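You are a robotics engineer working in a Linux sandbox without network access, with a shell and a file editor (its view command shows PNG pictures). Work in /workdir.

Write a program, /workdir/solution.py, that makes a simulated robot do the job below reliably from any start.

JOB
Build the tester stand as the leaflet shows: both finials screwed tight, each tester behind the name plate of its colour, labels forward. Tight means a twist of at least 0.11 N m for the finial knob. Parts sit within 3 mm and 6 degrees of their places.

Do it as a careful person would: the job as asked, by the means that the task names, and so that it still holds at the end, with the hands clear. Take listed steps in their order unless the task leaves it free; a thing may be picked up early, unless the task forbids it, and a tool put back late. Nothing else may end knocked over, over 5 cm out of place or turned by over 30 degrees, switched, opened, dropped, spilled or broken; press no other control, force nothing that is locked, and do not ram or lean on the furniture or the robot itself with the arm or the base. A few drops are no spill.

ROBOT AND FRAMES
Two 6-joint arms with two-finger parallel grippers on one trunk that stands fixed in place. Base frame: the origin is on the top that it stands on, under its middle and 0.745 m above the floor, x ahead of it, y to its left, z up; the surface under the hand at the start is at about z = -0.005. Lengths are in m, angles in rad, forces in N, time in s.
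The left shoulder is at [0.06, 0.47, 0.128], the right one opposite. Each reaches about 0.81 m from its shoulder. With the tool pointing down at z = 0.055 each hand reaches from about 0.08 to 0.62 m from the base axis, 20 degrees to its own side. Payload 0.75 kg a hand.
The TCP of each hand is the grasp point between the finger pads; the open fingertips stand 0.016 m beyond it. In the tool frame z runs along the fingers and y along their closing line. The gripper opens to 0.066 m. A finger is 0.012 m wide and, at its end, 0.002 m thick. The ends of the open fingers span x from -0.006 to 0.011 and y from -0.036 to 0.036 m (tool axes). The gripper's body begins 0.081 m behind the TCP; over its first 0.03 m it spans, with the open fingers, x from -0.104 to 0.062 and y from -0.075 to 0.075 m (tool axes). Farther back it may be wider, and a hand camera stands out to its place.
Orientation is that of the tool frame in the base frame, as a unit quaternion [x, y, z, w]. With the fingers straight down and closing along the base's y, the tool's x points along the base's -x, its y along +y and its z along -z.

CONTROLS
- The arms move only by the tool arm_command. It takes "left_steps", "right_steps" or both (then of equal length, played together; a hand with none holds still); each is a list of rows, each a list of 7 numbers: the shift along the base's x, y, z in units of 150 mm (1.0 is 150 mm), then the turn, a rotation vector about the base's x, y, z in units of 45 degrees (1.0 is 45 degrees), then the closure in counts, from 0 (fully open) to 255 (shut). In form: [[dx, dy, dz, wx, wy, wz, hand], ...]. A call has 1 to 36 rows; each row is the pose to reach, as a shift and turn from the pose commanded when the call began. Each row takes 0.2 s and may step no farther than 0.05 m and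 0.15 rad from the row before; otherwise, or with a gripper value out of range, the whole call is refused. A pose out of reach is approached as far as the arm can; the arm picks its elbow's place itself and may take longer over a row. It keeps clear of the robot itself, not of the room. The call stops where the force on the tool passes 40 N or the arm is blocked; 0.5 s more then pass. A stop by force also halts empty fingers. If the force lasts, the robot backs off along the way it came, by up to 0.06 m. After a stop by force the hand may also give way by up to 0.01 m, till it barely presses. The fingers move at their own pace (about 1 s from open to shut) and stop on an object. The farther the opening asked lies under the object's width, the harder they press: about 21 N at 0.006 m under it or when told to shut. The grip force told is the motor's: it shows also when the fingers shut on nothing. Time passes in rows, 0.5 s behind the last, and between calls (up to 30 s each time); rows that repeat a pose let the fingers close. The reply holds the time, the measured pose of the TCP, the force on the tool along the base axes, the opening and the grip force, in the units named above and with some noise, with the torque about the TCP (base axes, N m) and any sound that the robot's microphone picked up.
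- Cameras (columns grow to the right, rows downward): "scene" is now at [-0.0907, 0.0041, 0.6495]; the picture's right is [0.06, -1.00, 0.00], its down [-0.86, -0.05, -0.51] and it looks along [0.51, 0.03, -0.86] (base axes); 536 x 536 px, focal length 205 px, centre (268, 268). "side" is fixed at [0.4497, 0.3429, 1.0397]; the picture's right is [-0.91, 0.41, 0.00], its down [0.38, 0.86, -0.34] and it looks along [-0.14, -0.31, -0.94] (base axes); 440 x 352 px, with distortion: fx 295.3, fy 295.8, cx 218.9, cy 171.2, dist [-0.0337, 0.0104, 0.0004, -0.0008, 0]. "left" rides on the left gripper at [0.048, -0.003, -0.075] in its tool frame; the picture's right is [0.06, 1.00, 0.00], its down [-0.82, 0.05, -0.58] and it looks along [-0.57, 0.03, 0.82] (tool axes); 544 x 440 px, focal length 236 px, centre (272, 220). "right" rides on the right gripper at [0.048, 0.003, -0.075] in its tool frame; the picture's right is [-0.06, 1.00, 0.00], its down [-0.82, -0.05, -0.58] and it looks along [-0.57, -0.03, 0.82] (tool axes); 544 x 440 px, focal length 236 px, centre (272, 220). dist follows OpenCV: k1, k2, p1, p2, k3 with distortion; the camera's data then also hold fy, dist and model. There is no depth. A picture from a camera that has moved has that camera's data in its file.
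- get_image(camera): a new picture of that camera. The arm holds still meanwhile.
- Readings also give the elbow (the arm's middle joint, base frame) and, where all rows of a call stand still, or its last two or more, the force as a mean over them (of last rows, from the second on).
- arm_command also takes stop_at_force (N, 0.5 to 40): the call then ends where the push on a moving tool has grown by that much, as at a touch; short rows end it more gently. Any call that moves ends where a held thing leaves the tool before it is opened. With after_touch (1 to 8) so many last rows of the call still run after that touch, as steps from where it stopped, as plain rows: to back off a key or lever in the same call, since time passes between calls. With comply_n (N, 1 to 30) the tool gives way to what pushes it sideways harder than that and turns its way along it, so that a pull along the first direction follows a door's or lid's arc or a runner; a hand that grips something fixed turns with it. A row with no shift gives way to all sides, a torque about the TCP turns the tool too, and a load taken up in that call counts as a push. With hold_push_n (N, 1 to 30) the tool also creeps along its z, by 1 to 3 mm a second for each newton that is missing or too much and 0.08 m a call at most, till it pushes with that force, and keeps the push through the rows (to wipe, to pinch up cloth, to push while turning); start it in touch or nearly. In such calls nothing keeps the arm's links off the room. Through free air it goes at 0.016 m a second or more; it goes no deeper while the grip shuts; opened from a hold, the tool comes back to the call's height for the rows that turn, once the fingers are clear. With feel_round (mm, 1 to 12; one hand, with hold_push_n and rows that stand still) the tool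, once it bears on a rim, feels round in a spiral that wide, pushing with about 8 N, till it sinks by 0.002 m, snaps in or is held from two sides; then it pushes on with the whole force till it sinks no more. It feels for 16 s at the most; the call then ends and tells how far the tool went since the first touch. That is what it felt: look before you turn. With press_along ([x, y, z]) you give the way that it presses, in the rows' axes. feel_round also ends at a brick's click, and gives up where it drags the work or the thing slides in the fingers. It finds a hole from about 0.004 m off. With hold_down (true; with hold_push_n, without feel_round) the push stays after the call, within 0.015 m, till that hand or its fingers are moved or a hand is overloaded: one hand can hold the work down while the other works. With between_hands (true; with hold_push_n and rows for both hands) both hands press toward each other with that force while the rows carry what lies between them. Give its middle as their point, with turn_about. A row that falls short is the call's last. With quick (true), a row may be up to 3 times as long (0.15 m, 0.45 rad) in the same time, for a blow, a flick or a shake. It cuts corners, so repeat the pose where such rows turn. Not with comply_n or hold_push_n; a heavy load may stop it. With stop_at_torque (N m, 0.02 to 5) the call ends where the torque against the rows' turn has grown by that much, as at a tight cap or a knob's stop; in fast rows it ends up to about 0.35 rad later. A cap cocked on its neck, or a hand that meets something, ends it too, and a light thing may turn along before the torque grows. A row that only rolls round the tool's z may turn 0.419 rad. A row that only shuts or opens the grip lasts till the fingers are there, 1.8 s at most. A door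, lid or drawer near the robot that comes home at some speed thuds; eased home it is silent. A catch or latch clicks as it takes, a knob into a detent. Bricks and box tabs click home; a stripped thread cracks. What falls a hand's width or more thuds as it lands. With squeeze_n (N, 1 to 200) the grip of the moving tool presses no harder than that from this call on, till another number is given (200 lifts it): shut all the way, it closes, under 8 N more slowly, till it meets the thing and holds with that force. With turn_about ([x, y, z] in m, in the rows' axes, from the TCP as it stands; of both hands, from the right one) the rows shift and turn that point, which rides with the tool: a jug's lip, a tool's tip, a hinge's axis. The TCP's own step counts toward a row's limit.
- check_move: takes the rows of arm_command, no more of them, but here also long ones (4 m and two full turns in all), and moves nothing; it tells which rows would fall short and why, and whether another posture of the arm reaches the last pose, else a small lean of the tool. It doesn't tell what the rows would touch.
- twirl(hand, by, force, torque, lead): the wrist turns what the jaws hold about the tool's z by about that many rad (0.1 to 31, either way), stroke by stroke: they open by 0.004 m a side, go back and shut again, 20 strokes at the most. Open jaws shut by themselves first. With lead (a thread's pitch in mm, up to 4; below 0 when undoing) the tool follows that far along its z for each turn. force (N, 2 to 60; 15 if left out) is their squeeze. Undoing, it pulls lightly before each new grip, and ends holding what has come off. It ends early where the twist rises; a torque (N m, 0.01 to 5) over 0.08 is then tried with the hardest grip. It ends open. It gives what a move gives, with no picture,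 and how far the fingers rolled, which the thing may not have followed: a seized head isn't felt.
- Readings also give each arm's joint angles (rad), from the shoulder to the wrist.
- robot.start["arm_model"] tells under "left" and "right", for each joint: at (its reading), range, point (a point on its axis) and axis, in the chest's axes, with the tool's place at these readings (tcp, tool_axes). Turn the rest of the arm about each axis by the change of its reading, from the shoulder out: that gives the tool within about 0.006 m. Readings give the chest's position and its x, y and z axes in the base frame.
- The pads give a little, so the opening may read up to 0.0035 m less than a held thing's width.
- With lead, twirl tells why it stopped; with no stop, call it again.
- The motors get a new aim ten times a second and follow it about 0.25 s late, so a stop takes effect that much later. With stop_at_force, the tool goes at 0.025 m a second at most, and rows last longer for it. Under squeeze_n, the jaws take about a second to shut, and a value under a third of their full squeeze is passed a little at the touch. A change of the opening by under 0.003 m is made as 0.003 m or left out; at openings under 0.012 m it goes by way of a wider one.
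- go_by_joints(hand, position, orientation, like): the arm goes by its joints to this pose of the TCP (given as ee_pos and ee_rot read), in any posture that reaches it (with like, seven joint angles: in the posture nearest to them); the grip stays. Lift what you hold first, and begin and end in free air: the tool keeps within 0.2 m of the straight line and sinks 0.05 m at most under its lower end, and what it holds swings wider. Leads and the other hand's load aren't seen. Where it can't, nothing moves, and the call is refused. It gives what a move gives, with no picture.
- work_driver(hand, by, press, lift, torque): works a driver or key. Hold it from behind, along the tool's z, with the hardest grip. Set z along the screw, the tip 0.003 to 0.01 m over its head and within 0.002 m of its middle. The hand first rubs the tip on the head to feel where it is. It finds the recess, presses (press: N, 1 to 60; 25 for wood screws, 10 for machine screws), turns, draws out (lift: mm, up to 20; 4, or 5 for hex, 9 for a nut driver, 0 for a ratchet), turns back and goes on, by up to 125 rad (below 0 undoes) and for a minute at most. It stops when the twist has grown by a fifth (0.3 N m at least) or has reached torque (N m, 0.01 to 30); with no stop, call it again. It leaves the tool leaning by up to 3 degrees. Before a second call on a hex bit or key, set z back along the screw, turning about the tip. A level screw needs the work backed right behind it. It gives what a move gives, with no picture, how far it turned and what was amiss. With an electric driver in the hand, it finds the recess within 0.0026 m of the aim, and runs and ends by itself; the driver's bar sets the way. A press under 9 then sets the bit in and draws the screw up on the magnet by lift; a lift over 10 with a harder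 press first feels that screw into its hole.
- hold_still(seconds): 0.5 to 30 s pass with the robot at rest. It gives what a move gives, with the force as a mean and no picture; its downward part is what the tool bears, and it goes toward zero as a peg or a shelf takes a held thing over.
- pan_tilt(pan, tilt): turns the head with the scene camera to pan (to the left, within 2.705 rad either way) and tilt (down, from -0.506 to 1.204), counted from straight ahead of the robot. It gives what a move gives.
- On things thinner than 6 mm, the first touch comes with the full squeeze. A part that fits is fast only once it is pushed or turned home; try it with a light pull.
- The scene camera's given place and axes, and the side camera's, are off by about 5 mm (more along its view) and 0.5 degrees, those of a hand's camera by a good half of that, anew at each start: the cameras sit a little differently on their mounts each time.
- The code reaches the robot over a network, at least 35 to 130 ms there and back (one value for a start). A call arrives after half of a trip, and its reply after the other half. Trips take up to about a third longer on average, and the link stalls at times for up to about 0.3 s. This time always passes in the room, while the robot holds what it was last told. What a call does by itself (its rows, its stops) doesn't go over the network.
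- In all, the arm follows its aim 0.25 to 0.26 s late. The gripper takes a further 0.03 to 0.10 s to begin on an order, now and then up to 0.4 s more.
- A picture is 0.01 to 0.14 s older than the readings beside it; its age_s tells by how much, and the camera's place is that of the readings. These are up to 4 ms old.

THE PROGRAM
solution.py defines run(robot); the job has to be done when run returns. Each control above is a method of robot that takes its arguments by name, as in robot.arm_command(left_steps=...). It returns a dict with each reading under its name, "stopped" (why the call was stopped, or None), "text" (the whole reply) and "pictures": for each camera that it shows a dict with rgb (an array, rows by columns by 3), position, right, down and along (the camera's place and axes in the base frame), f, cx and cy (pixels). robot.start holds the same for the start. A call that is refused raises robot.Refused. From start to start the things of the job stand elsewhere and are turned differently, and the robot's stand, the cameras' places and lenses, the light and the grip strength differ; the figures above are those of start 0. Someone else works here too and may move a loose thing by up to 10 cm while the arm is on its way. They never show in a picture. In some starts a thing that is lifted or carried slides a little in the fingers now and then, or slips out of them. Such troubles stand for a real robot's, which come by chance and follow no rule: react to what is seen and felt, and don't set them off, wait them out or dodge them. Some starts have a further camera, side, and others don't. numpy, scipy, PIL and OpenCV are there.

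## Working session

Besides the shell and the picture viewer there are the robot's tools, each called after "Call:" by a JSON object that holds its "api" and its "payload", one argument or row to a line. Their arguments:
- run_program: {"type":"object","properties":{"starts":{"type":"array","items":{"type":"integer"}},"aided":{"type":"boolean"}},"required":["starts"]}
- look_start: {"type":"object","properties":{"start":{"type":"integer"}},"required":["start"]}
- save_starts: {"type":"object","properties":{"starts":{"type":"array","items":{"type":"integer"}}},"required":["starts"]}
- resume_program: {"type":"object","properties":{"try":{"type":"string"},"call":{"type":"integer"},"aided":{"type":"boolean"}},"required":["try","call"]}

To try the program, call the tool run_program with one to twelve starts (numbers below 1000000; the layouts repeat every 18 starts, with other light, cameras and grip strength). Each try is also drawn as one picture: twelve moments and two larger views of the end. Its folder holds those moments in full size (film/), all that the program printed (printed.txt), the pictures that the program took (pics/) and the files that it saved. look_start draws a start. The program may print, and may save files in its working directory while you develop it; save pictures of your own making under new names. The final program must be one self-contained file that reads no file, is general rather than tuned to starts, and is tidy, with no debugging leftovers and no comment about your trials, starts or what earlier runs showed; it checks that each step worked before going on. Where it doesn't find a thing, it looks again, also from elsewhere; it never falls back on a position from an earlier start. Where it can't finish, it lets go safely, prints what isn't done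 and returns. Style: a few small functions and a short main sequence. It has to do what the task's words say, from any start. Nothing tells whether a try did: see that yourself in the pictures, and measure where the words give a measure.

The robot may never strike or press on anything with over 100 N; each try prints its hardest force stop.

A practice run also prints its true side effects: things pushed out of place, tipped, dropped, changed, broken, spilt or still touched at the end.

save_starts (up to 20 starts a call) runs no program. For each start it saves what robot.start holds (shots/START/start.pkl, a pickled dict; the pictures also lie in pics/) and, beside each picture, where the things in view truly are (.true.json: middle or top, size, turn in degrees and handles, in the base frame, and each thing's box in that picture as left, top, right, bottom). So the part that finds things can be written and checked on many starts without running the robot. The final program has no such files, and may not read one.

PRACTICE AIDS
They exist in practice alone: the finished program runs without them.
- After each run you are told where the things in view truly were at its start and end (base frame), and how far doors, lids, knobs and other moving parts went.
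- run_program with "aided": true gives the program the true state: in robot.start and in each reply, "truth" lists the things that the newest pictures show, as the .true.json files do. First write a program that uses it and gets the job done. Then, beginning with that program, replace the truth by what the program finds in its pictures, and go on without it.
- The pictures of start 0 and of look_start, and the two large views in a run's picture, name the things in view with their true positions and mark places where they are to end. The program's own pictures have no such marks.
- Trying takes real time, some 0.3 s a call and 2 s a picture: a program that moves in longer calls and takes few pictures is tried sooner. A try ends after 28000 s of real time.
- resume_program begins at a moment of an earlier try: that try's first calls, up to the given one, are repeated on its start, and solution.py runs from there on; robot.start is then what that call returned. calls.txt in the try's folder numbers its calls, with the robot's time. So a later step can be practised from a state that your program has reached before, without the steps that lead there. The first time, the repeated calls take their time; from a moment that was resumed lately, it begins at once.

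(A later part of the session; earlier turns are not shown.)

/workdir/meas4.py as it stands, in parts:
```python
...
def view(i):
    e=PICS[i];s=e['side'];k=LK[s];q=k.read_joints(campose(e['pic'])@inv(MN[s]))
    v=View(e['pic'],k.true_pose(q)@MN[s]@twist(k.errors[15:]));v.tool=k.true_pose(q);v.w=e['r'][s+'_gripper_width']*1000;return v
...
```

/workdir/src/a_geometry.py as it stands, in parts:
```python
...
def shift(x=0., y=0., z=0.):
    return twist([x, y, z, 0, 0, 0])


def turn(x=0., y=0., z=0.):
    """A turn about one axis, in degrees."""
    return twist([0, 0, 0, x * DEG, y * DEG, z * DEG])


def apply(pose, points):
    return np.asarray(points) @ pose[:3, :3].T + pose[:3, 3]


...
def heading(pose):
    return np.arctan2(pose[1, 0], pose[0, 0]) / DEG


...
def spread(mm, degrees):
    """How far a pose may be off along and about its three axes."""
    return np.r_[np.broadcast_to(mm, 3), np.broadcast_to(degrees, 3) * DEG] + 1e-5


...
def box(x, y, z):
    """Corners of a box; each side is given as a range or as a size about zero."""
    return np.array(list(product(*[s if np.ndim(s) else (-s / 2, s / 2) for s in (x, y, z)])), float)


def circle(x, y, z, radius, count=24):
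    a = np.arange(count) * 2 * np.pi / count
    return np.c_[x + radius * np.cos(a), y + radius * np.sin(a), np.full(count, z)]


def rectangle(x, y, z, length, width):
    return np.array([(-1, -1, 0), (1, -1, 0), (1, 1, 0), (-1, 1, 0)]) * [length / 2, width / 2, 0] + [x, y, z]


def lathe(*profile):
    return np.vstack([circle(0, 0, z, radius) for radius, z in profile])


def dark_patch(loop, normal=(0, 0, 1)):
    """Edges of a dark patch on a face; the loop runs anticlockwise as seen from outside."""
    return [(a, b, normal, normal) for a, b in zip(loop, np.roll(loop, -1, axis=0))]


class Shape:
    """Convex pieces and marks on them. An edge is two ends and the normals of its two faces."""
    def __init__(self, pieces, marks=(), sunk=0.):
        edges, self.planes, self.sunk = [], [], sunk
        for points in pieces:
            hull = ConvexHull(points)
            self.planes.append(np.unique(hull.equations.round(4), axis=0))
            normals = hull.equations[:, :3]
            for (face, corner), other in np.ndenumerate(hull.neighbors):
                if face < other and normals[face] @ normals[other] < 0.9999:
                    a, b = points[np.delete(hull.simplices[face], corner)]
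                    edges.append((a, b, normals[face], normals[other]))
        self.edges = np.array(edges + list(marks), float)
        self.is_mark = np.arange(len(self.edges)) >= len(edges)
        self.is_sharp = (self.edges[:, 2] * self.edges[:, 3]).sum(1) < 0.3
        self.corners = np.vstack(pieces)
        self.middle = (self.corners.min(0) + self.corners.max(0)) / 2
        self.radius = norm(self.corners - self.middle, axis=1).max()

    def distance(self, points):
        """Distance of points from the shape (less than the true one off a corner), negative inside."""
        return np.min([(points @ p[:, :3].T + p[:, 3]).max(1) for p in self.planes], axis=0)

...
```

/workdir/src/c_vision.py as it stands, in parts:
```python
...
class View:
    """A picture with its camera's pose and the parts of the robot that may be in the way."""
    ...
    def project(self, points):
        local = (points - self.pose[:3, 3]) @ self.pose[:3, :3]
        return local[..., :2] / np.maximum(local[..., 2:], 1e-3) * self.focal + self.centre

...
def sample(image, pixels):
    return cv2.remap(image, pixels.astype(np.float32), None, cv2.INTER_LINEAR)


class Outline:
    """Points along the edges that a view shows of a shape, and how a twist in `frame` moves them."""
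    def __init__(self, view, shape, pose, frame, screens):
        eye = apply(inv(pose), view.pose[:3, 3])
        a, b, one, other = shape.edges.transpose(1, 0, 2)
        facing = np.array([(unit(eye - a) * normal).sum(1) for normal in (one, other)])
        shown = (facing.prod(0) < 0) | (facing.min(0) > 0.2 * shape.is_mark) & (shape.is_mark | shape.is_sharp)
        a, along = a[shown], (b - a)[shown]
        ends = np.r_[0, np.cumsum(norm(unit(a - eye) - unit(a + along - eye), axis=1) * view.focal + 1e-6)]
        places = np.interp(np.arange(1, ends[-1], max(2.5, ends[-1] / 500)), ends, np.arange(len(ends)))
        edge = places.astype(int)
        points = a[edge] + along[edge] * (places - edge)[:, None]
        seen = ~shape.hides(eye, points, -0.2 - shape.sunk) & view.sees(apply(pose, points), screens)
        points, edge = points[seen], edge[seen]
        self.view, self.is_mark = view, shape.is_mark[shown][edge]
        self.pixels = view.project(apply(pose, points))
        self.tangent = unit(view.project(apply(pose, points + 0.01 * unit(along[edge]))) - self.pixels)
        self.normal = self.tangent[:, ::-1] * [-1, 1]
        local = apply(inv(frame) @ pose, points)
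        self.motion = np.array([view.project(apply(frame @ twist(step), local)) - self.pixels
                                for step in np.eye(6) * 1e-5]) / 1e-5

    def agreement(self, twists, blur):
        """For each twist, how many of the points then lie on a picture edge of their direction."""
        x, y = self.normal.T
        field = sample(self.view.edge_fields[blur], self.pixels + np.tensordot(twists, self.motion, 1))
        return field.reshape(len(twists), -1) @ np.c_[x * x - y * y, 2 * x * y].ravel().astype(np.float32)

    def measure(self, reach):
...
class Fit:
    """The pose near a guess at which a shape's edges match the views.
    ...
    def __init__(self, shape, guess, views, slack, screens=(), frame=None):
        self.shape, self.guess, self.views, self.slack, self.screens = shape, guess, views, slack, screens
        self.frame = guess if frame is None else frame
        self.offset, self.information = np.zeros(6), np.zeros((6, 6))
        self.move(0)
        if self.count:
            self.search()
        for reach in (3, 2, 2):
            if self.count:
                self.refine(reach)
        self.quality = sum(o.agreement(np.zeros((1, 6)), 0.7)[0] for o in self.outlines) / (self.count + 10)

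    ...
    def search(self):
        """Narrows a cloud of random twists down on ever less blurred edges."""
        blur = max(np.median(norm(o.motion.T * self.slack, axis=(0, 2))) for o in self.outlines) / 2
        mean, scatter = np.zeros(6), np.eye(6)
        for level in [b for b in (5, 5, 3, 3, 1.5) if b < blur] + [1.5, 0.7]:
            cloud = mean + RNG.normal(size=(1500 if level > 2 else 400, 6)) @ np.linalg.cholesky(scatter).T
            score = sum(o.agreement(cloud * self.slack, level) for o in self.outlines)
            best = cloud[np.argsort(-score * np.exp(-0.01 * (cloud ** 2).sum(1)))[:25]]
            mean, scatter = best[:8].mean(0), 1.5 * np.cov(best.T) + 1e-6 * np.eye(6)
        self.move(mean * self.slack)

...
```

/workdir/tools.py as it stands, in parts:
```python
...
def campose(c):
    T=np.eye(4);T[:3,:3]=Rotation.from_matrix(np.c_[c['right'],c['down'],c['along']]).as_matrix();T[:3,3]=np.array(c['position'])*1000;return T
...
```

```bash
cd /workdir && cat lib0.py mont.py; cat meas4.py | head -80; ls meas* ; cat solution.py | tail -60
```

```text
import numpy as np, cv2, pickle
from scipy.spatial.transform import Rotation as Rot
DOWN=np.array([[-1,0,0],[0,1,0],[0,0,-1.]])
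def Rz(a): return Rot.from_rotvec([0,0,a]).as_matrix()
def Ry(a): return Rot.from_rotvec([0,a,0]).as_matrix()
def Rx(a): return Rot.from_rotvec([a,0,0]).as_matrix()
LOG=[]
def save(): pickle.dump(LOG,open('log.pkl','wb'))
class Arm:
    def __init__(s,robot,side):
        s.robot=robot; s.side=side; s.r=robot.start
        s.p=np.array(s.r[side+'_ee_pos']); s.R=Rot.from_quat(s.r[side+'_ee_rot']).as_matrix(); s.g=0
    def pos(s): return np.array(s.r[s.side+'_ee_pos'])
    def rot(s): return Rot.from_quat(s.r[s.side+'_ee_rot']).as_matrix()
    def go(s,p=None,R=None,g=None,step=0.04,hold=1,**kw):
        p=s.p if p is None else np.array(p,float); R=s.R if R is None else R
        if g is not None: s.g=g
        d=p-s.p; w=Rot.from_matrix(R@s.R.T).as_rotvec()
        n=max(1,int(np.ceil(max(np.linalg.norm(d)/step,np.linalg.norm(w)/0.14))))
        rows=[[*(d*min(i,n)/n/0.15),*(w*min(i,n)/n/(np.pi/4)),s.g] for i in range(1,n+1+hold)]
        rows=[[float(v) for v in r] for r in rows]
        s.r=s.robot.arm_command(**{s.side+'_steps':rows},**kw)
        s.p=p;s.R=R
        LOG.append(dict(kind='move',side=s.side,p=p,R=R,r=s.r))
        extra=[l for l in s.r['text'].split('\n') if not l.startswith(('time','left_','right_','chest','head'))and 'joints allow' not in l]
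        if extra or s.r['stopped']: print(len(LOG),s.side,p,extra,s.r['stopped'])
        return s.r
    def pic(s,tag=''):
        r=s.robot.get_image(camera=s.side)
        LOG.append(dict(kind='pic',side=s.side,tag=tag,r=s.r,pic=r['pictures'][s.side],truth=r.get('truth')))
    def look(s,t,R,d,tag=''):
        # target d beyond the TCP along a ray that is clear of the fingers
        c=np.array([0.048,0,-0.076]); ray=np.array([-0.33,0,0.94])
        s.go(np.array(t)-R@(c+ray*d),R); s.pic(tag)
import cv2,numpy as np,sys
# usage: mont.py out cols scale flip files...
out,cols,sc,flip=sys.argv[1],int(sys.argv[2]),float(sys.argv[3]),int(sys.argv[4])
ims=[]
for f in sys.argv[5:]:
    crop=None
    if ':' in f: f,c=f.split(':'); crop=[int(v) for v in c.split(',')]
    im=cv2.imread(f)
    if crop: im=im[crop[1]:crop[3],crop[0]:crop[2]]
    if flip: im=im[::-1,::-1]
    im=cv2.resize(im,None,fx=sc,fy=sc,interpolation=cv2.INTER_CUBIC if sc>1 else cv2.INTER_AREA)
    cv2.putText(im,f.split('/')[-1][:-4],(4,14),0,.45,(0,255,255),1)
    ims.append(im)
H=max(i.shape[0] for i in ims);W=max(i.shape[1] for i in ims)
ims=[cv2.copyMakeBorder(i,0,H-i.shape[0],0,W-i.shape[1],0) for i in ims]
while len(ims)%cols: ims.append(ims[0]*0)
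cv2.imwrite(out,np.vstack([np.hstack(ims[i:i+cols]) for i in range(0,len(ims),cols)]))
from tools import *
LOG=pickle.load(open('runs/004_start1/log.pkl','rb'));PICS=[e for e in LOG if e['kind']=='pic']
out=pickle.load(open('cal1.pkl','rb'))
LK={};MN={}
for s,y in(('left',470),('right',-470)):
    k=LK[s]=Linkage([60,y,128])
    MN[s]=np.mean([inv(eepose(e['r'],s))@campose(e['pic']) for e in PICS if e['side']==s],0);MN[s]=twist(untwist(MN[s]))
    D=[]
    for i,sd,r,Tt,Tr in out:
        if sd==s:
            Tt=Tt.copy();Tt[:3,3]*=1000;D.append((k.read_joints(campose(PICS[i]['pic'])@inv(MN[s])),Tt))
    def res(v):
        k.errors=v*ERROR_SIZES
        return np.r_[np.ravel([difference(k.true_pose(q)@MN[s]@twist(k.errors[15:]),T)/spread(.4,.08) for q,T in D]),v]
    r=least_squares(res,np.zeros(21));res(r.x)
    if __name__=='__main__': print(s,r.x,r.fun[:-21].reshape(-1,6).std(0))
def view(i):
    e=PICS[i];s=e['side'];k=LK[s];q=k.read_joints(campose(e['pic'])@inv(MN[s]))
    v=View(e['pic'],k.true_pose(q)@MN[s]@twist(k.errors[15:]));v.tool=k.true_pose(q);v.w=e['r'][s+'_gripper_width']*1000;return v
def dims(make,d,pose,views,slack,screens=(),its=4):
    d=np.array(d,float);d0=d.copy();pose=Fit(make(*d),pose,views,slack,screens).pose
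    def sc(d,pose):
        os=[Outline(v,make(*d),pose,pose,screens) for v in views];os=[o for o in os if len(o.pixels)]
        m,o,w=map(np.concatenate,zip(*[o.measure(3) for o in os]));st=np.zeros(6)
        for _ in range(4):
            t=w/(1+((o-m@st)/.7)**2);st=np.linalg.solve(m.T@(m*t[:,None])+np.diag(slack**-2.),m.T@(o*t))
        return np.mean(w/(1+((o-m@st)/.7)**2)),pose@twist(st)
    best,pose=sc(d,pose)
    for step in(2,1,1,.5,.5,.25)[:its+2]:
        for j in range(len(d)):
            for sg in(1,-1):
                for _ in range(5):
                    e=d.copy();e[j]+=sg*step
                    if abs(e[j]-d0[j])>4: break
                    s,p=sc(e,pose)
                    if s>best: best,d,pose=s,e,p
                    else: break
    print(d,untwist(pose)[:3],round(heading(pose),1),round(best,2));return make(*d),pose
if __name__=='__main__':
    V={i:view(i) for i in list(range(13))+list(range(31,38))};ims=[]
    def show(r,ids,sc=2): ims.extend(draw(V[i],[r],sc,320) for i in ids)
    def post(h,g,gl):
        marks=sum([dark_patch(apply(turn(z=a)@turn(y=90),rectangle(-h+gl/2,0,9,gl,g)),apply(turn(z=a),[1,0,0])) for a in(0,180)],[])
        return Shape([box(18,22,(0,h)),lathe((3,h),(3,197))],marks)
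    show(dims(post,[190,4,72],shift(427,-319,-5)@turn(z=-95),[V[i] for i in range(5)],spread([2,2,.01],[.1,.1,1])),[2,4],1)
    fin=lambda r,h1,r2,r3,h:Shape([lathe((r,0),(r,h1),(r2,h1+(h-h1)*.45),(r3,h1+(h-h1)*.85),(2,h))])
    show(dims(fin,[12,12,10,6,22],shift(168,-258,13)@turn(x=180),[V[i] for i in(5,6,7,8,10,11)],spread(5,.01)),[6,7,8])
    te=lambda h1,r2,h2,r3,h3,r4:Shape([lathe((15,0),(15,h1),(r2,h2)),lathe((r3,h2),(r3,h3)),lathe((r4,h3),(r4,88))])
    show(dims(te,[62,8,67,9,77,6],shift(283,-323,5),[V[i] for i in(3,4,5,10,11)],spread([2,2,.01],.01)),[10,11])
    cu=lambda h,r,r2:Shape([lathe((15,0),(15,h)),lathe((r,h),(r2,94))])
    show(dims(cu,[55,10,11],shift(416,-414,5),[V[i] for i in(0,1,10,11,12)],spread([2,2,.01],.01)),[10,11])
    def riser(wx,wy,sx,sy):
        return Shape([box(190,56,(0,36))],sum([dark_patch(circle(s*wx,wy,34.75,15.6)) for s in(-1,0,1)]+[dark_patch(rectangle(s*sx,sy,34.75,41,3.6)) for s in(-1,1)],[]),1.3)
    for i in(31,32,34): r=dims(riser,[64,7,64,-20],shift(372,178,5)@turn(z=-92),[V[i]],spread(2,.5),its=4)
    show(r,[34],1)
    sheet(ims,5)
    F=lambda u,v:(543-u,439-v)
    print('finial up',onplane(V[9],F(265,286),17))
meas.py
meas2.py
meas3.py
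meas4.py
meas5.py
meas6.py
        r=s.robot.get_image(camera=s.side)
        LOG.append(dict(kind='pic',side=s.side,tag=tag,r=s.r,pic=r['pictures'][s.side],truth=r.get('truth')))
    def look(s,t,R,d,tag=''):
        # target d beyond the TCP along a ray that is clear of the fingers
        c=np.array([0.048,0,-0.076]); ray=np.array([-0.33,0,0.94])
        s.go(np.array(t)-R@(c+ray*d),R); s.pic(tag)
import numpy as np
from scipy.spatial.transform import Rotation as Rot
J6=[0,1,3,4,5,6]
def rv(w): 
    return Rot.from_rotvec(w).as_matrix()
def lg(R): return Rot.from_matrix(R).as_rotvec()
class Kin:
    def __init__(s,start,side):
        m=start['arm_model'][side]; c=np.array([0,0,0.128])
        s.at=np.array(m['at'])[J6]; s.lim=np.array(m['range'])[J6]
        s.pt=np.array(m['point'])[J6]+c; s.ax=np.array(m['axis'])[J6]; s.ax/=np.linalg.norm(s.ax,axis=1)[:,None]
        s.tcp=np.array(m['tcp'])+c; s.R0=Rot.from_matrix(np.array(m['tool_axes']).T).as_matrix()
    def fk(s,q,jac=False):
        R=np.eye(3);t=np.zeros(3);A=[];P=[]
        for a,p,d in zip(s.ax,s.pt,q-s.at):
            A.append(R@a);P.append(R@p+t)
            r=rv(a*d); t=t+R@(p-r@p); R=R@r
        p=R@s.tcp+t
        if jac:
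            A=np.array(A);P=np.array(P)
            return p,R@s.R0,np.vstack([np.cross(A,p-P).T,A.T])
        return p,R@s.R0
    def ik(s,p,R,q):
        q=q.copy()
        for i in range(60):
            p1,R1,J=s.fk(q,True); e=np.r_[p-p1,lg(R@R1.T)]
            if np.abs(e).max()<1e-6: return q
            d=np.linalg.solve(J.T@J+1e-7*np.eye(6),J.T@e); q+=d*min(1,0.3/np.abs(d).max())
        return None
def run(robot):
  out=[]
  try:
    L=Arm(robot,'left');k=Kin(robot.start,'left')
    L.go([0.27,0.05,0.15],DOWN)
    def rec(tag):
        h=robot.hold_still(seconds=1.0)
        out.append((tag,L.pos()-L.p,lg(L.rot()@L.R.T),np.array(h['left_ee_pos'])-L.pos(),h['left_contact_force'],L.r['time']))
    def play(tag,ds,**kw):
        rows=[[float(v) for v in(*(np.array(d)/150),0,0,0,0)] for d in ds]
        L.r=robot.arm_command(left_steps=rows,**kw);L.p=L.p+np.array(ds[-1])/1000;rec(tag)
    rec('0')
    for i in range(8): play('tiny',[[0.01*(-1)**i,0,0]])
    for i in range(8): play('0.3+hold',[[0.3*(-1)**i,0,0]]*5)
    for i in range(8): play('1',[[1*(-1)**i,0,0]])
    for i in range(8): play('1 in 10',[[.1*j*(-1)**i,0,0] for j in range(1,11)])
    for i in range(6): play('updown',[[0,0,z] for z in(10,20,30,25,20,15,10,5,0)])
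    for i in range(6): play('updown slow',[[0,0,z] for z in(10,20,30,25,20,15,10,8,6,4,3,2,1.5,1,.5,.2,.1,0,0)])
    for i in range(6): play('updown saf',[[0,0,z] for z in(10,20,30,25,20,15,10,5,0)],stop_at_force=30)
    for i in range(4): play('updown comply',[[0,0,z] for z in(10,20,30,25,20,15,10,5,0)],comply_n=10)
    for i in range(4):
        for z in(0.03,0):
            L.r=robot.go_by_joints(hand='left',position=[float(v) for v in L.p+[0,0,z]],orientation=[0,1,0,0])
        rec('joints')
  finally: pickle.dump(out,open('log.pkl','wb'))
```

```bash
cd /workdir && ls start0/pics shots/1 shots/1/pics runs/004_start1 runs/004_start1/pics | head -100; python3 -c "
import pickle
s=pickle.load(open('shots/1/start.pkl','rb'))
for k,v in s.items():
    if k not in('pictures','text'): print(k,v)
print(s['text'])
"; cat shots/1/pics/*scene.true.json | head -c 5000
```

```text
runs/004_start1:
calls.txt
film
film.png
log.pkl
pics
printed.txt
solution.py

runs/004_start1/pics:
000_left.json
000_left.png
000_right.json
000_right.png
000_scene.json
000_scene.png
000_side.json
000_side.png
002_right.json
002_right.png
004_right.json
004_right.png
007_right.json
007_right.png
009_right.json
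009_right.png
013_right.json
013_right.png
018_right.json
018_right.png
021_right.json
021_right.png
023_right.json
023_right.png
025_right.json
025_right.png
030_right.json
030_right.png
034_right.json
034_right.png
036_right.json
036_right.png
040_right.json
040_right.png
044_right.json
044_right.png
046_right.json
046_right.png
048_right.json
048_right.png
051_right.json
051_right.png
053_right.json
053_right.png
055_right.json
055_right.png
058_right.json
058_right.png
060_right.json
060_right.png
062_right.json
062_right.png
065_right.json
065_right.png
068_right.json
068_right.png
070_right.json
070_right.png
072_right.json
072_right.png
075_right.json
075_right.png
077_right.json
077_right.png
079_right.json
079_right.png
082_right.json
082_right.png
084_right.json
084_right.png
088_left.json
088_left.png
090_left.json
090_left.png
092_left.json
092_left.png
095_left.json
095_left.png
097_left.json
097_left.png
101_left.json
101_left.png
103_left.json
103_left.png
107_left.json
107_left.png
109_left.json
109_left.png
111_left.json
111_left.png
stopped None
time 0.0
left_ee_pos [0.3958, 0.4679, 0.2681]
left_ee_rot [0.006, 1.0, -0.001, -0.01]
left_contact_force [0.5, -0.5, 0.5]
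left_ft_torque [0.0, 0.01, -0.01]
left_gripper_width 0.066
left_grasp_force 0.2
left_joint angles [0.005, -0.058, 0.0, 1.504, 0.002, 1.716, -0.007]
left_elbow [0.1021, 0.47, 0.4312]
right_ee_pos [0.3279, -0.3809, 0.2749]
right_ee_rot [0.001, 1.0, -0.003, -0.008]
right_contact_force [0.2, -0.7, 0.4]
right_ft_torque [-0.01, 0.03, 0.0]
right_gripper_width 0.066
right_grasp_force 0.1
right_joint angles [0.321, -0.234, 0.0, 1.667, 0.0, 1.726, 0.321]
right_elbow [0.0492, -0.474, 0.434]
chest position [-0.0001, -0.0, 0.1279]
chest axes [[1.0, 0.0, 0.0], [0.0, 1.0, 0.0], [0.0, 0.0, 1.0]]
head pan, tilt [-0.18, 1.033]
arm_model {'left': {'at': [0.00559, -0.0576, 0.0, 1.50535, 0.00175, 1.71514, -0.00628], 'range': [[-3.05433, 3.05433], [-1.81514, 1.22173], [0.0, 0.0], [0.03491, 3.10669], [-3.05433, 3.05433], [-1.8326, 2.19911], [-3.05433, 3.05433]], 'point': [[0.06, 0.47, -0.048], [0.06, 0.47, 0.0], [0.06, 0.47, 0.0], [0.1022, 0.4698, 0.303], [0.3007, 0.4687, 0.3275], [0.3999, 0.4681, 0.3398], [0.3977, 0.4679, 0.2351]], 'axis': [[0.0, 0.0, -1.0], [0.0056, 1.0, 0.0], [0.0, 0.0, 0.0], [0.0056, 1.0, 0.0], [-0.9924, 0.0056, -0.1228], [0.0058, 1.0, -0.0018], [0.0212, 0.0017, 0.9998]], 'slides': [False, False, False, False, False, False, False], 'tcp': [0.3957, 0.4678, 0.1401], 'tool_axes': [[-0.9997, 0.0114, 0.0204], [0.0114, 0.9999, -0.0019], [-0.0204, -0.0017, -0.9998]]}, 'right': {'at': [0.32079, -0.23335, 0.0, 1.66696, 0.00017, 1.72578, 0.32079], 'range': [[-3.05433, 3.05433], [-1.81514, 1.22173], [0.0, 0.0], [0.03491, 3.10669], [-3.05433, 3.05433], [-1.8326, 2.19911], [-3.05433, 3.05433]], 'point': [[0.06, -0.47, -0.048], [0.06, -0.47, 0.0], [0.06, -0.47, 0.0], [0.0492, -0.4736, 0.3057], [0.2372, -0.4111, 0.333], [0.3312, -0.3799, 0.3467], [0.3294, -0.3805, 0.2419]], 'axis': [[0.0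, 0.0, 1.0], [-0.3153, 0.949, 0.0], [0.0, 0.0, 0.0], [-0.3153, 0.949, 0.0], [0.9401, 0.3123, 0.1367], [-0.3153, 0.949, 0.0002], [-0.0171, -0.0054, -0.9998]], 'slides': [False, False, False, False, False, False, False], 'tcp': [0.3279, -0.381, 0.147], 'tool_axes': [[-0.9999, 0.0009, 0.0163], [0.0008, 1.0, -0.0055], [-0.0163, -0.0054, -0.9999]]}}
time: 0.0
left_ee_pos: [0.3958, 0.4679, 0.2681]
left_ee_rot: [0.006, 1.0, -0.001, -0.01]
left_contact_force: [0.5, -0.5, 0.5]
left_ft_torque: [0.0, 0.01, -0.01]
left_gripper_width: 0.066
left_grasp_force: 0.2
left_joint angles: [0.005, -0.058, 0.0, 1.504, 0.002, 1.716, -0.007]
left_elbow: [0.1021, 0.47, 0.4312]
right_ee_pos: [0.3279, -0.3809, 0.2749]
right_ee_rot: [0.001, 1.0, -0.003, -0.008]
right_contact_force: [0.2, -0.7, 0.4]
right_ft_torque: [-0.01, 0.03, 0.0]
right_gripper_width: 0.066
right_grasp_force: 0.1
right_joint angles: [0.321, -0.234, 0.0, 1.667, 0.0, 1.726, 0.321]
right_elbow: [0.0492, -0.474, 0.434]
chest position: [-0.0001, -0.0, 0.1279]
chest axes: [[1.0, 0.0, 0.0], [0.0, 1.0, 0.0], [0.0, 0.0, 1.0]]
head pan, tilt: [-0.18, 1.033]
{"time_s": 0.0, "things": [{"name": "display plinth", "centre": [0.344, -0.106, 0.007], "size": [0.26, 0.176, 0.032], "yaw": -88.0, "tilt": 0, "foot_top_z": [-0.009, 0.023], "box": [233, 226, 315, 283]}, {"name": "riser", "centre": [0.372, 0.178, 0.023], "size": [0.19, 0.056, 0.036], "yaw": -92.0, "tilt": 0, "foot_top_z": [0.005, 0.041], "box": [160, 243, 220, 269]}, {"name": "display post", "centre": [0.427, -0.319, 0.094], "size": [0.018, 0.022, 0.197], "yaw": -95.0, "tilt": 0, "foot_top_z": [-0.005, 0.192], "box": [318, 188, 337, 231]}, {"name": "display post", "centre": [0.414, -0.468, 0.094], "size": [0.018, 0.022, 0.197], "yaw": -95.0, "tilt": 0, "foot_top_z": [-0.005, 0.192], "box":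 [356, 185, 383, 228]}, {"name": "header card", "centre": [0.444, 0.175, 0.031], "size": [0.214, 0.003, 0.072], "yaw": -92.0, "tilt": 0, "foot_top_z": [-0.005, 0.067], "box": [156, 228, 222, 247]}, {"name": "name plate", "centre": [0.295, 0.108, 0.009], "size": [0.04, 0.003, 0.028], "yaw": -92.0, "tilt": 0, "foot_top_z": [-0.005, 0.023], "box": [206, 271, 219, 276]}, {"name": "tester", "centre": [0.294, -0.414, 0.049], "size": [0.03, 0.03, 0.088], "yaw": 174.0, "tilt": 0, "foot_top_z": [0.005, 0.093], "box": [354, 235, 369, 255]}, {"name": "name plate", "centre": [0.231, 0.143, 0.009], "size": [0.04, 0.003, 0.028], "yaw": -92.0, "tilt": 0, "foot_top_z": [-0.005, 0.023], "box": [196, 289, 210, 294]}, {"name": "tester", "centre": [0.34, -0.297, 0.049], "size": [0.03, 0.03, 0.088], "yaw": 92.0, "tilt": 0, "foot_top_z": [0.005, 0.093], "box": [319, 230, 331, 250]}, {"name": "name plate", "centre": [0.3, 0.252, 0.009], "size": [0.04, 0.003, 0.028], "yaw": -92.0, "tilt": 0, "foot_top_z": [-0.005, 0.023], "box": [162, 276, 176, 281]}, {"name": "tester", "centre": [0.339, -0.461, 0.049], "size": [0.03, 0.03, 0.088], "yaw": -85.0, "tilt": 0, "foot_top_z": [0.005, 0.093], "box": [361, 223, 376, 243]}, {"name": "name plate", "centre": [0.234, 0.223, 0.009], "size": [0.04, 0.003, 0.028], "yaw": -92.0, "tilt": 0, "foot_top_z": [-0.005, 0.023], "box": [170, 293, 185, 298]}, {"name": "tester", "centre": [0.346, -0.386, 0.049], "size": [0.03, 0.03, 0.088], "yaw": -125.0, "tilt": 0, "foot_top_z": [0.005, 0.093], "box": [341, 225, 355, 245]}, {"name": "name plate", "centre": [0.297, 0.18, 0.009], "size": [0.04, 0.003, 0.028], "yaw": -92.0, "tilt": 0, "foot_top_z": [-0.005, 0.023], "box": [184, 273, 198, 278]}, {"name": "tester", "centre": [0.283, -0.323, 0.049], "size": [0.03, 0.03, 0.088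], "yaw": -38.0, "tilt": 0, "foot_top_z": [0.005, 0.093], "box": [331, 242, 344, 262]}, {"name": "blotter cup", "centre": [0.416, -0.414, 0.052], "size": [0.03, 0.03, 0.094], "yaw": 144.0, "tilt": 0, "foot_top_z": [0.005, 0.099], "box": [342, 207, 357, 230]}]}
```

View /workdir/start0/pics/000_scene.png

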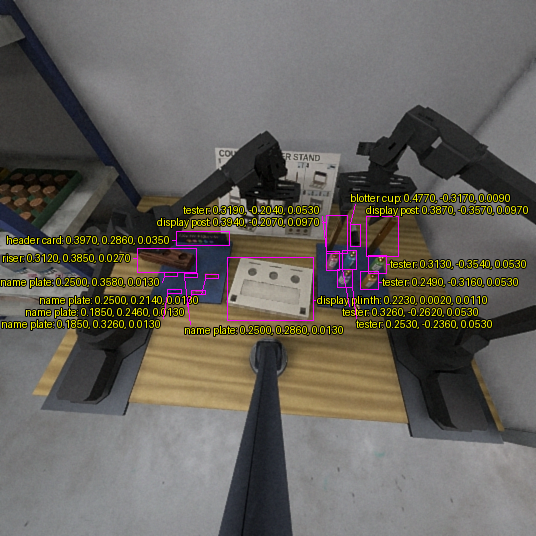

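```bash
cd /workdir && python3 mont.py v/a.png 4 0.75 1 $(ls runs/004_start1/pics/*_{right,left}.png | sort | awk 'NR%3==0' | head -16); ls runs/003_start1/pics/*.png | wc -l
```

```text
15
```

View /workdir/v/a.png

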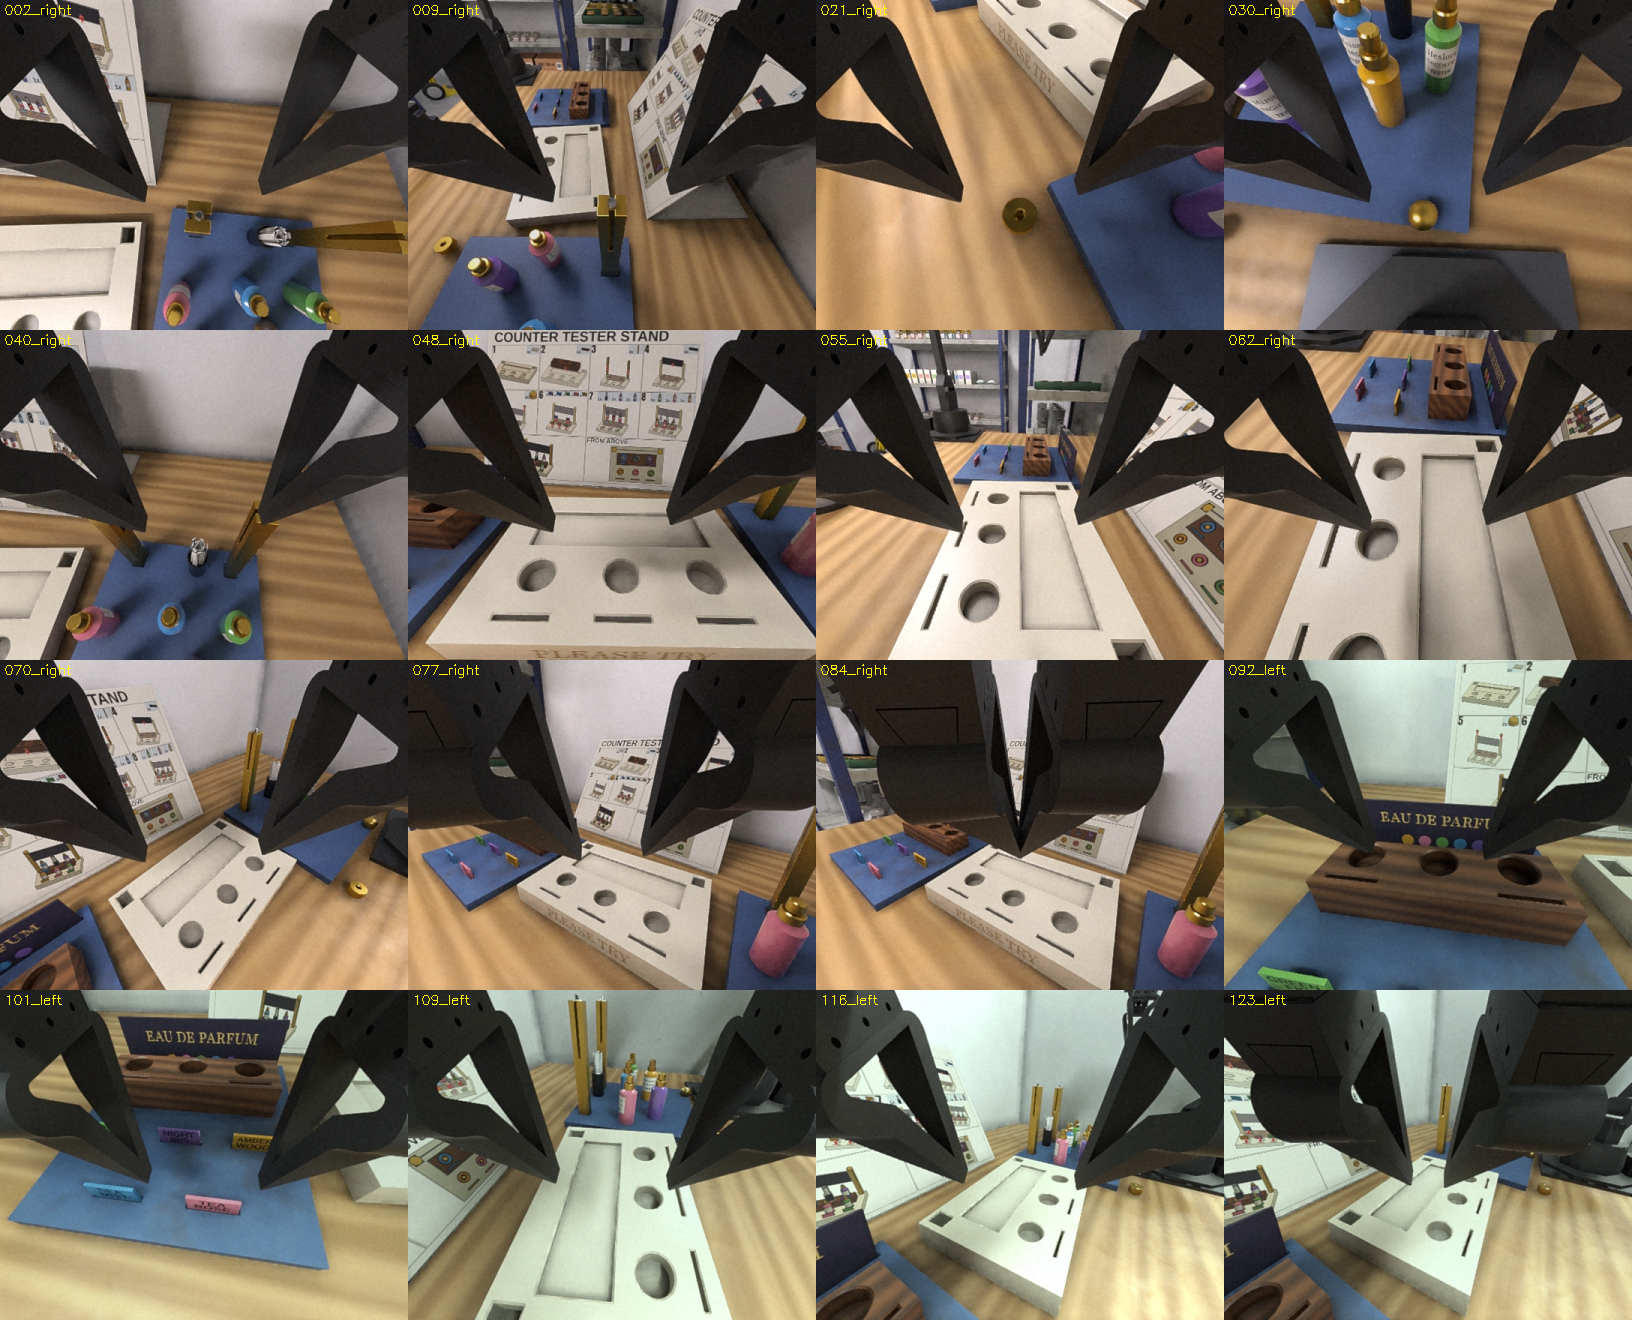

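```bash
cd /workdir && cat meas5.py meas6.py; python3 - <<'E'
import pickle,json,glob
for i in range(18):
    s=pickle.load(open(f'shots/{i}/start.pkl','rb'))
    print(i,s['left_ee_pos'],s['right_ee_pos'],s['head pan, tilt'],s['pictures']['scene'].keys() if i==0 else '')
E
```

```text
from meas4 import *
F=lambda u,v:(543-u,439-v)
V={i:view(i) for i in range(48)};ims=[]
print('right mat',[onplane(V[i],F(*u),5).round() for i,u in((0,(228,277)),(0,(416,287)),(9,(326,306)),(9,(341,34)),(6,(312,243)))])
print('left mat',[onplane(V[i],F(*u),5).round() for i,u in((36,(13,306)),(36,(438,372)),(34,(72,339)),(34,(298,172)))])
for nm,obs in(('leaf br',[(1,F(207,342)),(13,F(358,212)),(0,F(209,246))]),('leaf tr',[(1,F(221,92)),(2,F(375,104)),(11,F(385,22))]),('leaf tl',[(2,F(206,86)),(11,F(253,44))]),('leaf bl',[(31,F(297,173)),(32,F(293,105)),(11,F(213,160))])):
    print(nm,tri([(V[i],u) for i,u in obs]).round())
# label
for i,c,yaw in((11,(283.4,-322.6),-38),(9,(339,-461),-85),(11,(346,-386),-125)):
    a,z=np.meshgrid(np.arange(-120,120,.5)*DEG,np.arange(70,0,-.25))
    P=apply(shift(*c,5)@turn(z=yaw),np.dstack([15*np.sin(a),-15*np.cos(a),z]))
    im=sample(V[i].rgb,V[i].project(P))[:,:,::-1].astype('u1').copy();im[::40,::4]=(0,0,255);im[::4,::60]=(0,0,255);ims.append(im)
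for i in(25,28,30):
    im=cv2.convertScaleAbs(V[i].rgb[::-1,::-1,::-1],alpha=2.2).copy();im[::50,::5]=(0,0,255);im[::5,::50]=(0,0,255);ims.append(im[:300]);print(V[i].w)
sheet(ims,3)
def holes(d1,d2,py,pw,ph):
    return Shape([box(260,176,(-32,0))],sum([dark_patch(circle(s*75,-37,-d1,15.6))[k:k+1] for s,ks in((-1,range(9,16)),(1,[22,23,0,1,2,3])) for k in ks],[]),30)
from meas4 import *
import copy
F=lambda u,v:(543-u,439-v)
V={i:view(i) for i in range(48)};ims=[]
print([V[i].w for i in range(25,31)],[V[i].w for i in range(42,48)])
def fv(i):
    v=copy.copy(V[i]);v.pose=shift(0,-v.w/2,0)@inv(v.tool)@v.pose;return v
for nm,obs in dict(tipnear=[(25,194,269),(28,249,265),(30,272,263)],tipfar=[(25,195,240),(28,249,238)],win=[(25,93,45),(28,194,43),(30,239,43)],top=[(25,100,30),(28,199,25),(30,241,25)],sq=[(28,95,66),(30,188,63)],hole=[(25,25,38),(28,150,66),(30,224,78)]).items():
    print(nm,tri([(fv(i),F(u,v)) for i,u,v in obs]))
r=dims(lambda a,b:Shape([box(a,b,(-14,0))]),[240,260],shift(324,-384,5)@turn(z=-95),[V[i] for i in(0,3,4,6,9,10)],spread(3,[.1,.1,1]));ims.append(draw(V[3],[r]))
r=dims(lambda a,b:Shape([box(a,b,(-14,0))]),[238,270],shift(335,177,5)@turn(z=-92),[V[i] for i in(31,34,36,37,18)],spread(3,[.1,.1,1]));ims.append(draw(V[18],[r]))
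r=dims(lambda a,b:Shape([box(a,2,(0,b))]),[420,290],shift(520,-38,-5)@turn(z=-97)@turn(x=-20),[V[i] for i in(1,2,11,13,15,25,31)],spread(8,[3,.1,2]));ims.append(draw(V[25],[r]));print(Rotation.from_matrix(r[1][:3,:3]).as_euler('ZXY',degrees=True))
for i,items in((22,[(-75,-37,d) for d in(10,14)]),(24,[(75,-37,d) for d in(10,14)])):
    W=shift(344,-106,23)@turn(z=-88)
    sh=Shape([box(260,176,(-32,-31))],sum([dark_patch(circle(x,y,-d,15.6)) for x,y,d in items]+[dark_patch(rectangle(0,24,-d,190.8,56.8)) for d in(1.25,5)],[]),30)
    ims.append(draw(V[i],[(sh,W)],2)[400:840,[100,400][i==24]:][:,:544])
im=draw(V[7],[(Shape([lathe((45,-9),(45,50)),np.vstack([circle(0,0,100,25),circle(-100,0,600,25)])]),np.eye(4))]);ims.append(im)
sheet(ims,3)
0 [0.3512, 0.0279, 0.217] [0.2899, -0.2023, 0.2849] [0.061, 1.033] dict_keys(['position', 'right', 'down', 'along', 'f', 'cx', 'cy', 'age_s', 'rgb'])
1 [0.3958, 0.4679, 0.2681] [0.3279, -0.3809, 0.2749] [-0.18, 1.033] 
2 [0.3405, 0.0893, 0.2172] [0.3929, -0.3063, 0.2411] [-0.115, 0.895] 
3 [0.3341, 0.1104, 0.2106] [0.3355, -0.1048, 0.2453] [0.03, 0.848] 
4 [0.3377, 0.1003, 0.2107] [0.3213, -0.1443, 0.2119] [0.042, 0.99] 
5 [0.3436, 0.0788, 0.216] [0.3351, -0.2496, 0.272] [-0.068, 0.89] 
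6 [0.2869, 0.0106, 0.2104] [0.3421, -0.3146, 0.2748] [-0.056, 1.002] 
7 [0.3442, 0.0737, 0.2115] [0.3527, -0.2227, 0.2131] [-0.112, 0.904] 
8 [0.35, 0.0365, 0.2082] [0.3387, -0.2446, 0.2652] [0.019, 0.908] 
9 [0.2873, 0.0098, 0.2082] [0.2876, -0.2049, 0.2721] [-0.099, 1.007] 
10 [0.2873, 0.0117, 0.2183] [0.3692, -0.308, 0.2215] [-0.031, 0.894] 
11 [0.3317, 0.1202, 0.214] [0.4145, -0.3137, 0.2151] [-0.03, 0.86] 
12 [0.3458, 0.0648, 0.2094] [0.2714, -0.2275, 0.3018] [-0.11, 0.932] 
13 [0.3502, 0.0375, 0.2153] [0.2813, -0.2152, 0.3067] [0.007, 1.068] 
14 [0.3482, 0.0497, 0.2094] [0.3565, -0.2156, 0.2121] [-0.003, 0.918] 
15 [0.3428, 0.0834, 0.2117] [0.3369, -0.2465, 0.2135] [-0.002, 0.88] 
16 [0.3407, 0.0921, 0.2499] [0.3202, -0.1467, 0.218] [0.07, 0.897] 
17 [0.3401, 0.0924, 0.2413] [0.3579, -0.2133, 0.2098] [-0.016, 0.778] 
```

```bash
cd /workdir && python3 - <<'E'
import re
p='src/a_geometry.py';s=open(p).read()
s=s.replace('''        self.corners = np.vstack(pieces)
        self.middle = (self.corners.min(0) + self.corners.max(0)) / 2
        self.radius = norm(self.corners - self.middle, axis=1).max()
''','''        points = np.vstack([*pieces] + [np.linspace(a, b, 2 + int(norm(b - a) / 4)) for a, b, *_ in edges])
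        self.points = points[np.unique(points // 5, axis=0, return_index=True)[1]]
        self.middle = (points.min(0) + points.max(0)) / 2
        self.radius = norm(points - self.middle, axis=1).max()
''')
s+='''

def clearance(solids, others, enough):
    """The least gap between two lists of (shape, pose), or `enough` if it is wider."""
    for (a, at), (b, bt) in product(solids, others):
        if norm(at[:3, :3] @ a.middle + at[:3, 3] - bt[:3, :3] @ b.middle - bt[:3, 3]) < a.radius + b.radius + enough:
            pose = inv(bt) @ at
            if b.distance(apply(pose, [a.middle]))[0] < a.radius + enough:
                enough = min(enough, b.distance(apply(pose, a.points)).min(), a.distance(apply(inv(pose), b.points)).min())
    return enough
'''
open(p,'w').write(s)
p='src/c_vision.py';s=open(p).read()
s=s.replace('''        self.pixels = view.project(apply(pose, points))
''','''        self.points = apply(pose, points)
        self.pixels = view.project(self.points)
''')
s=s.replace('''    def agreement(self, twists, blur):
        """For each twist, how many of the points then lie on a picture edge of their direction."""
        x, y = self.normal.T
        field = sample(self.view.edge_fields[blur], self.pixels + np.tensordot(twists, self.motion, 1))
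        return field.reshape(len(twists), -1) @ np.c_[x * x - y * y, 2 * x * y].ravel().astype(np.float32)
''','''    def agreement(self, pixels, blur):
        """For each set of pixels, how many of the points lie there on an edge of their direction."""
        x, y = self.normal.T
        field = sample(self.view.edge_fields[blur], pixels)
        return field.reshape(len(pixels), -1) @ np.c_[x * x - y * y, 2 * x * y].ravel().astype(np.float32)
''')
s=s.replace("o.agreement(np.zeros((1, 6)), 0.7)[0]","o.agreement(o.pixels[None], 0.7)[0]")
s=s.replace("sum(o.agreement(cloud * self.slack, level) for o in self.outlines)","sum(o.agreement(o.pixels + np.tensordot(cloud * self.slack, o.motion, 1), level)\n                        for o in self.outlines)")
s+='''

def grid(x, y, step):
    """Level shifts that cover two ranges."""
    return np.array(list(product(np.arange(x[0], x[1] + 1, step), np.arange(y[0], y[1] + 1, step), [0.])))


def sweep(shape, poses, shifts, views, blur, screens=()):
    """Each pose at the shift that suits the views' edges best, the best pose first."""
    found = []
    for pose in poses:
        outlines = [Outline(view, shape, pose, pose, screens) for view in views]
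        score = sum((o.agreement(o.view.project(o.points + shifts[:, None]), blur)
                     for o in outlines if len(o.points)), np.zeros(len(shifts)))
        found.append((score.max(), shift(*shifts[score.argmax()]) @ pose))
    return [pose for _, pose in sorted(found, key=lambda entry: -entry[0])]
'''
open(p,'w').write(s)
E
cat > src/b_parts.py <<'E'


# ---------------------------------------------------------------- the parts and the robot's body
# A part's origin is the middle of its foot; its x runs to the right and its front faces -y.

CHAMFER = 1.25


def openings(z, wells, rectangles):
    loops = [circle(x, y, z - CHAMFER, 15.6) for x, y in wells]
    loops += [rectangle(x, y, z - CHAMFER, *size) for x, y, *size in rectangles]
    return [edge for loop in loops for edge in dark_patch(loop)]


PLINTH = Shape([box(260, 176, (0, 32))], sunk=CHAMFER, marks=openings(
    32, [(x, -37) for x in (-75, 0, 75)],
    [(x, -72, 41.1, 3.5) for x in (-75, 0, 75)] + [(x, 70, 18.4, 22.4) for x in (-112, 112)] + [(0, 25, 190.8, 56.8)]))
RISER = Shape([box(190, 56, (0, 36))], sunk=CHAMFER, marks=openings(
    36, [(x, 8) for x in (-64, 0, 64)], [(x, -19.5, 41.1, 3.5) for x in (-64, 64)]))
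POST = Shape([box(18, 22, (0, 189)), lathe((3, 189), (3, 197))], marks=[
    edge for side in (turn(y=90), turn(z=180) @ turn(y=90))
    for edge in dark_patch(apply(side, rectangle(-152.5, 0, 9, 73, 4)), side[:3, 2])])
HEADER = Shape([box(214, 3, (0, 72))])
PLATE = Shape([box(40, 3, (0, 28))])
FINIAL = Shape([lathe((11.9, 0), (11.9, 13), (10.25, 16.2), (6.5, 19), (2, 20))])
TESTER = Shape([lathe((15, 0), (15, 60.5), (8, 66)), lathe((9, 66), (9, 77)), lathe((5.9, 77), (5.9, 88))])
CUP = Shape([lathe((15, 0), (15, 54.5)), lathe((10, 54.5), (10, 94))])
MATS = {"left": Shape([box(272, 239, (0, 14))]), "right": Shape([box(238, 260, (0, 14))])}
LEAFLET = Shape([apply(turn(x=-30), box(420, 2, (0, 297)))])
TABLE = Shape([box(20, 20, (-20, 0))])
POLE = Shape([lathe((50, -20), (50, 55)), np.vstack([circle(15, 0, 40, 28), circle(-110, 0, 650, 28)])])

FINGER = Shape([np.array([(7.7, 0, 16), (7.7, 2, 16), (-3.5, 0, 12), (-3.5, 2, 12), (12, 0, -10), (-10, 0, -12),
                          (-22, 5, -58), (-22, 26, -58), (22, 5, -67), (26, 36, -50), (22, 36, -81), (-22, 36, -81)])])
PALM = Shape([box((-104, 62), 150, (-130, -81)), box(70, 70, (-225, -130))])
LINK = Shape([box((-320, 25), 64, 56)])
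E
cat > t1.py <<'E'
from tools import *
import json,time
for i in range(18):
    s=pickle.load(open(f'shots/{i}/start.pkl','rb'));p=s['pictures']['scene'];t0=time.time()
    v=View(p,campose(p))
    tr=[t for t in json.load(open(glob.glob(f'shots/{i}/pics/*scene.true.json')[0]))['things'] if 'plinth' in t['name']][0]
    c=sweep(PLINTH,[shift(300,0,-5)@turn(z=a) for a in range(0,360,5)],grid((-140,140),(-180,180),6),[v],0.7)
    fs=[Fit(PLINTH,g,[v],spread([4,4,6],[0,0,2])) for g in c[:6]];fs.sort(key=lambda f:-f.quality);f=fs[0]
    print(i,f.pose[:3,3]-np.r_[tr['centre'][:2],tr['foot_top_z'][0]]*1000,round(heading(f.pose)-tr['yaw'],1),[(round(heading(f.pose)),round(float(f.quality),2)) for f in fs],round(time.time()-t0,1))
E
python3 t1.py
```

```text
0 [-10.54   7.86   5.62] 0.4 [(82, 0.69), (82, 0.69), (82, 0.69), (82, 0.69), (-98, 0.48), (-98, 0.48)] 3.9
1 [-0.15  0.14  0.84] -0.1 [(-88, 0.66), (-88, 0.66), (-88, 0.66), (92, 0.44), (92, 0.44), (88, 0.37)] 3.1
2 [ 9.84  0.4  -0.42] 0.4 [(-99, 0.66), (-99, 0.66), (-99, 0.65), (-99, 0.65), (81, 0.45), (81, 0.45)] 2.6
3 [  4.71  -0.85 -11.35] 1.2 [(-150, 0.7), (-150, 0.7), (-150, 0.7), (30, 0.47), (30, 0.47), (30, 0.47)] 4.5
4 [ 1.11 -9.68 -1.25] 0.0 [(-84, 0.74), (-84, 0.74), (-84, 0.74), (-84, 0.74), (96, 0.47), (96, 0.47)] 3.7
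5 [-5.55  4.04 -0.58] -0.3 [(-88, 0.71), (-88, 0.71), (-88, 0.71), (-88, 0.71), (92, 0.46), (92, 0.46)] 4.2
6 [-4.76 -2.42 -7.01] -0.1 [(-168, 0.64), (-168, 0.64), (-168, 0.64), (-168, 0.64), (12, 0.45), (12, 0.45)] 2.5
7 [-1.44 -0.7  -4.52] -0.2 [(-81, 0.68), (-81, 0.68), (-81, 0.68), (-81, 0.68), (99, 0.44), (99, 0.44)] 3.5
8 [ 2.94  1.52 -1.08] 0.4 [(-87, 0.7), (-87, 0.7), (-87, 0.7), (-87, 0.7), (93, 0.45), (93, 0.45)] 3.3
9 [-5.67 -1.03 -1.45] 0.7 [(-78, 0.7), (-78, 0.7), (-78, 0.7), (-78, 0.7), (102, 0.45), (102, 0.45)] 3.6
10 [-4.14 -1.85 -3.73] -0.3 [(-166, 0.72), (-166, 0.72), (-166, 0.72), (14, 0.49), (14, 0.49), (93, 0.31)] 3.9
11 [ 5.86  5.21 -0.77] 0.6 [(-89, 0.74), (-89, 0.74), (-90, 0.74), (90, 0.47), (91, 0.47), (90, 0.47)] 3.6
12 [ 3.14  0.53 -0.18] 0.2 [(20, 0.75), (20, 0.75), (20, 0.75), (-160, 0.51), (-160, 0.51), (-160, 0.51)] 3.3
13 [ 0.31 -0.39  1.12] 0.2 [(-90, 0.73), (-90, 0.73), (-90, 0.73), (90, 0.47), (90, 0.47), (90, 0.47)] 2.7
14 [-0.2  -3.48  3.37] -0.2 [(6, 0.7), (6, 0.7), (6, 0.7), (-174, 0.42), (85, 0.27), (-89, 0.24)] 3.5
15 [-3.27 -5.09 -1.33] 0.1 [(166, 0.72), (166, 0.71), (166, 0.71), (-14, 0.52), (-14, 0.52), (-14, 0.52)] 3.2
16 [ 2.54 -2.39  3.77] -0.6 [(-89, 0.76), (-89, 0.76), (-89, 0.76), (-89, 0.76), (91, 0.45), (91, 0.45)] 4.6
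17 [ 2.07 -5.29 -0.87] 0.7 [(-86, 0.74), (-86, 0.74), (-86, 0.74), (-86, 0.73), (94, 0.46), (94, 0.46)] 4.7
```

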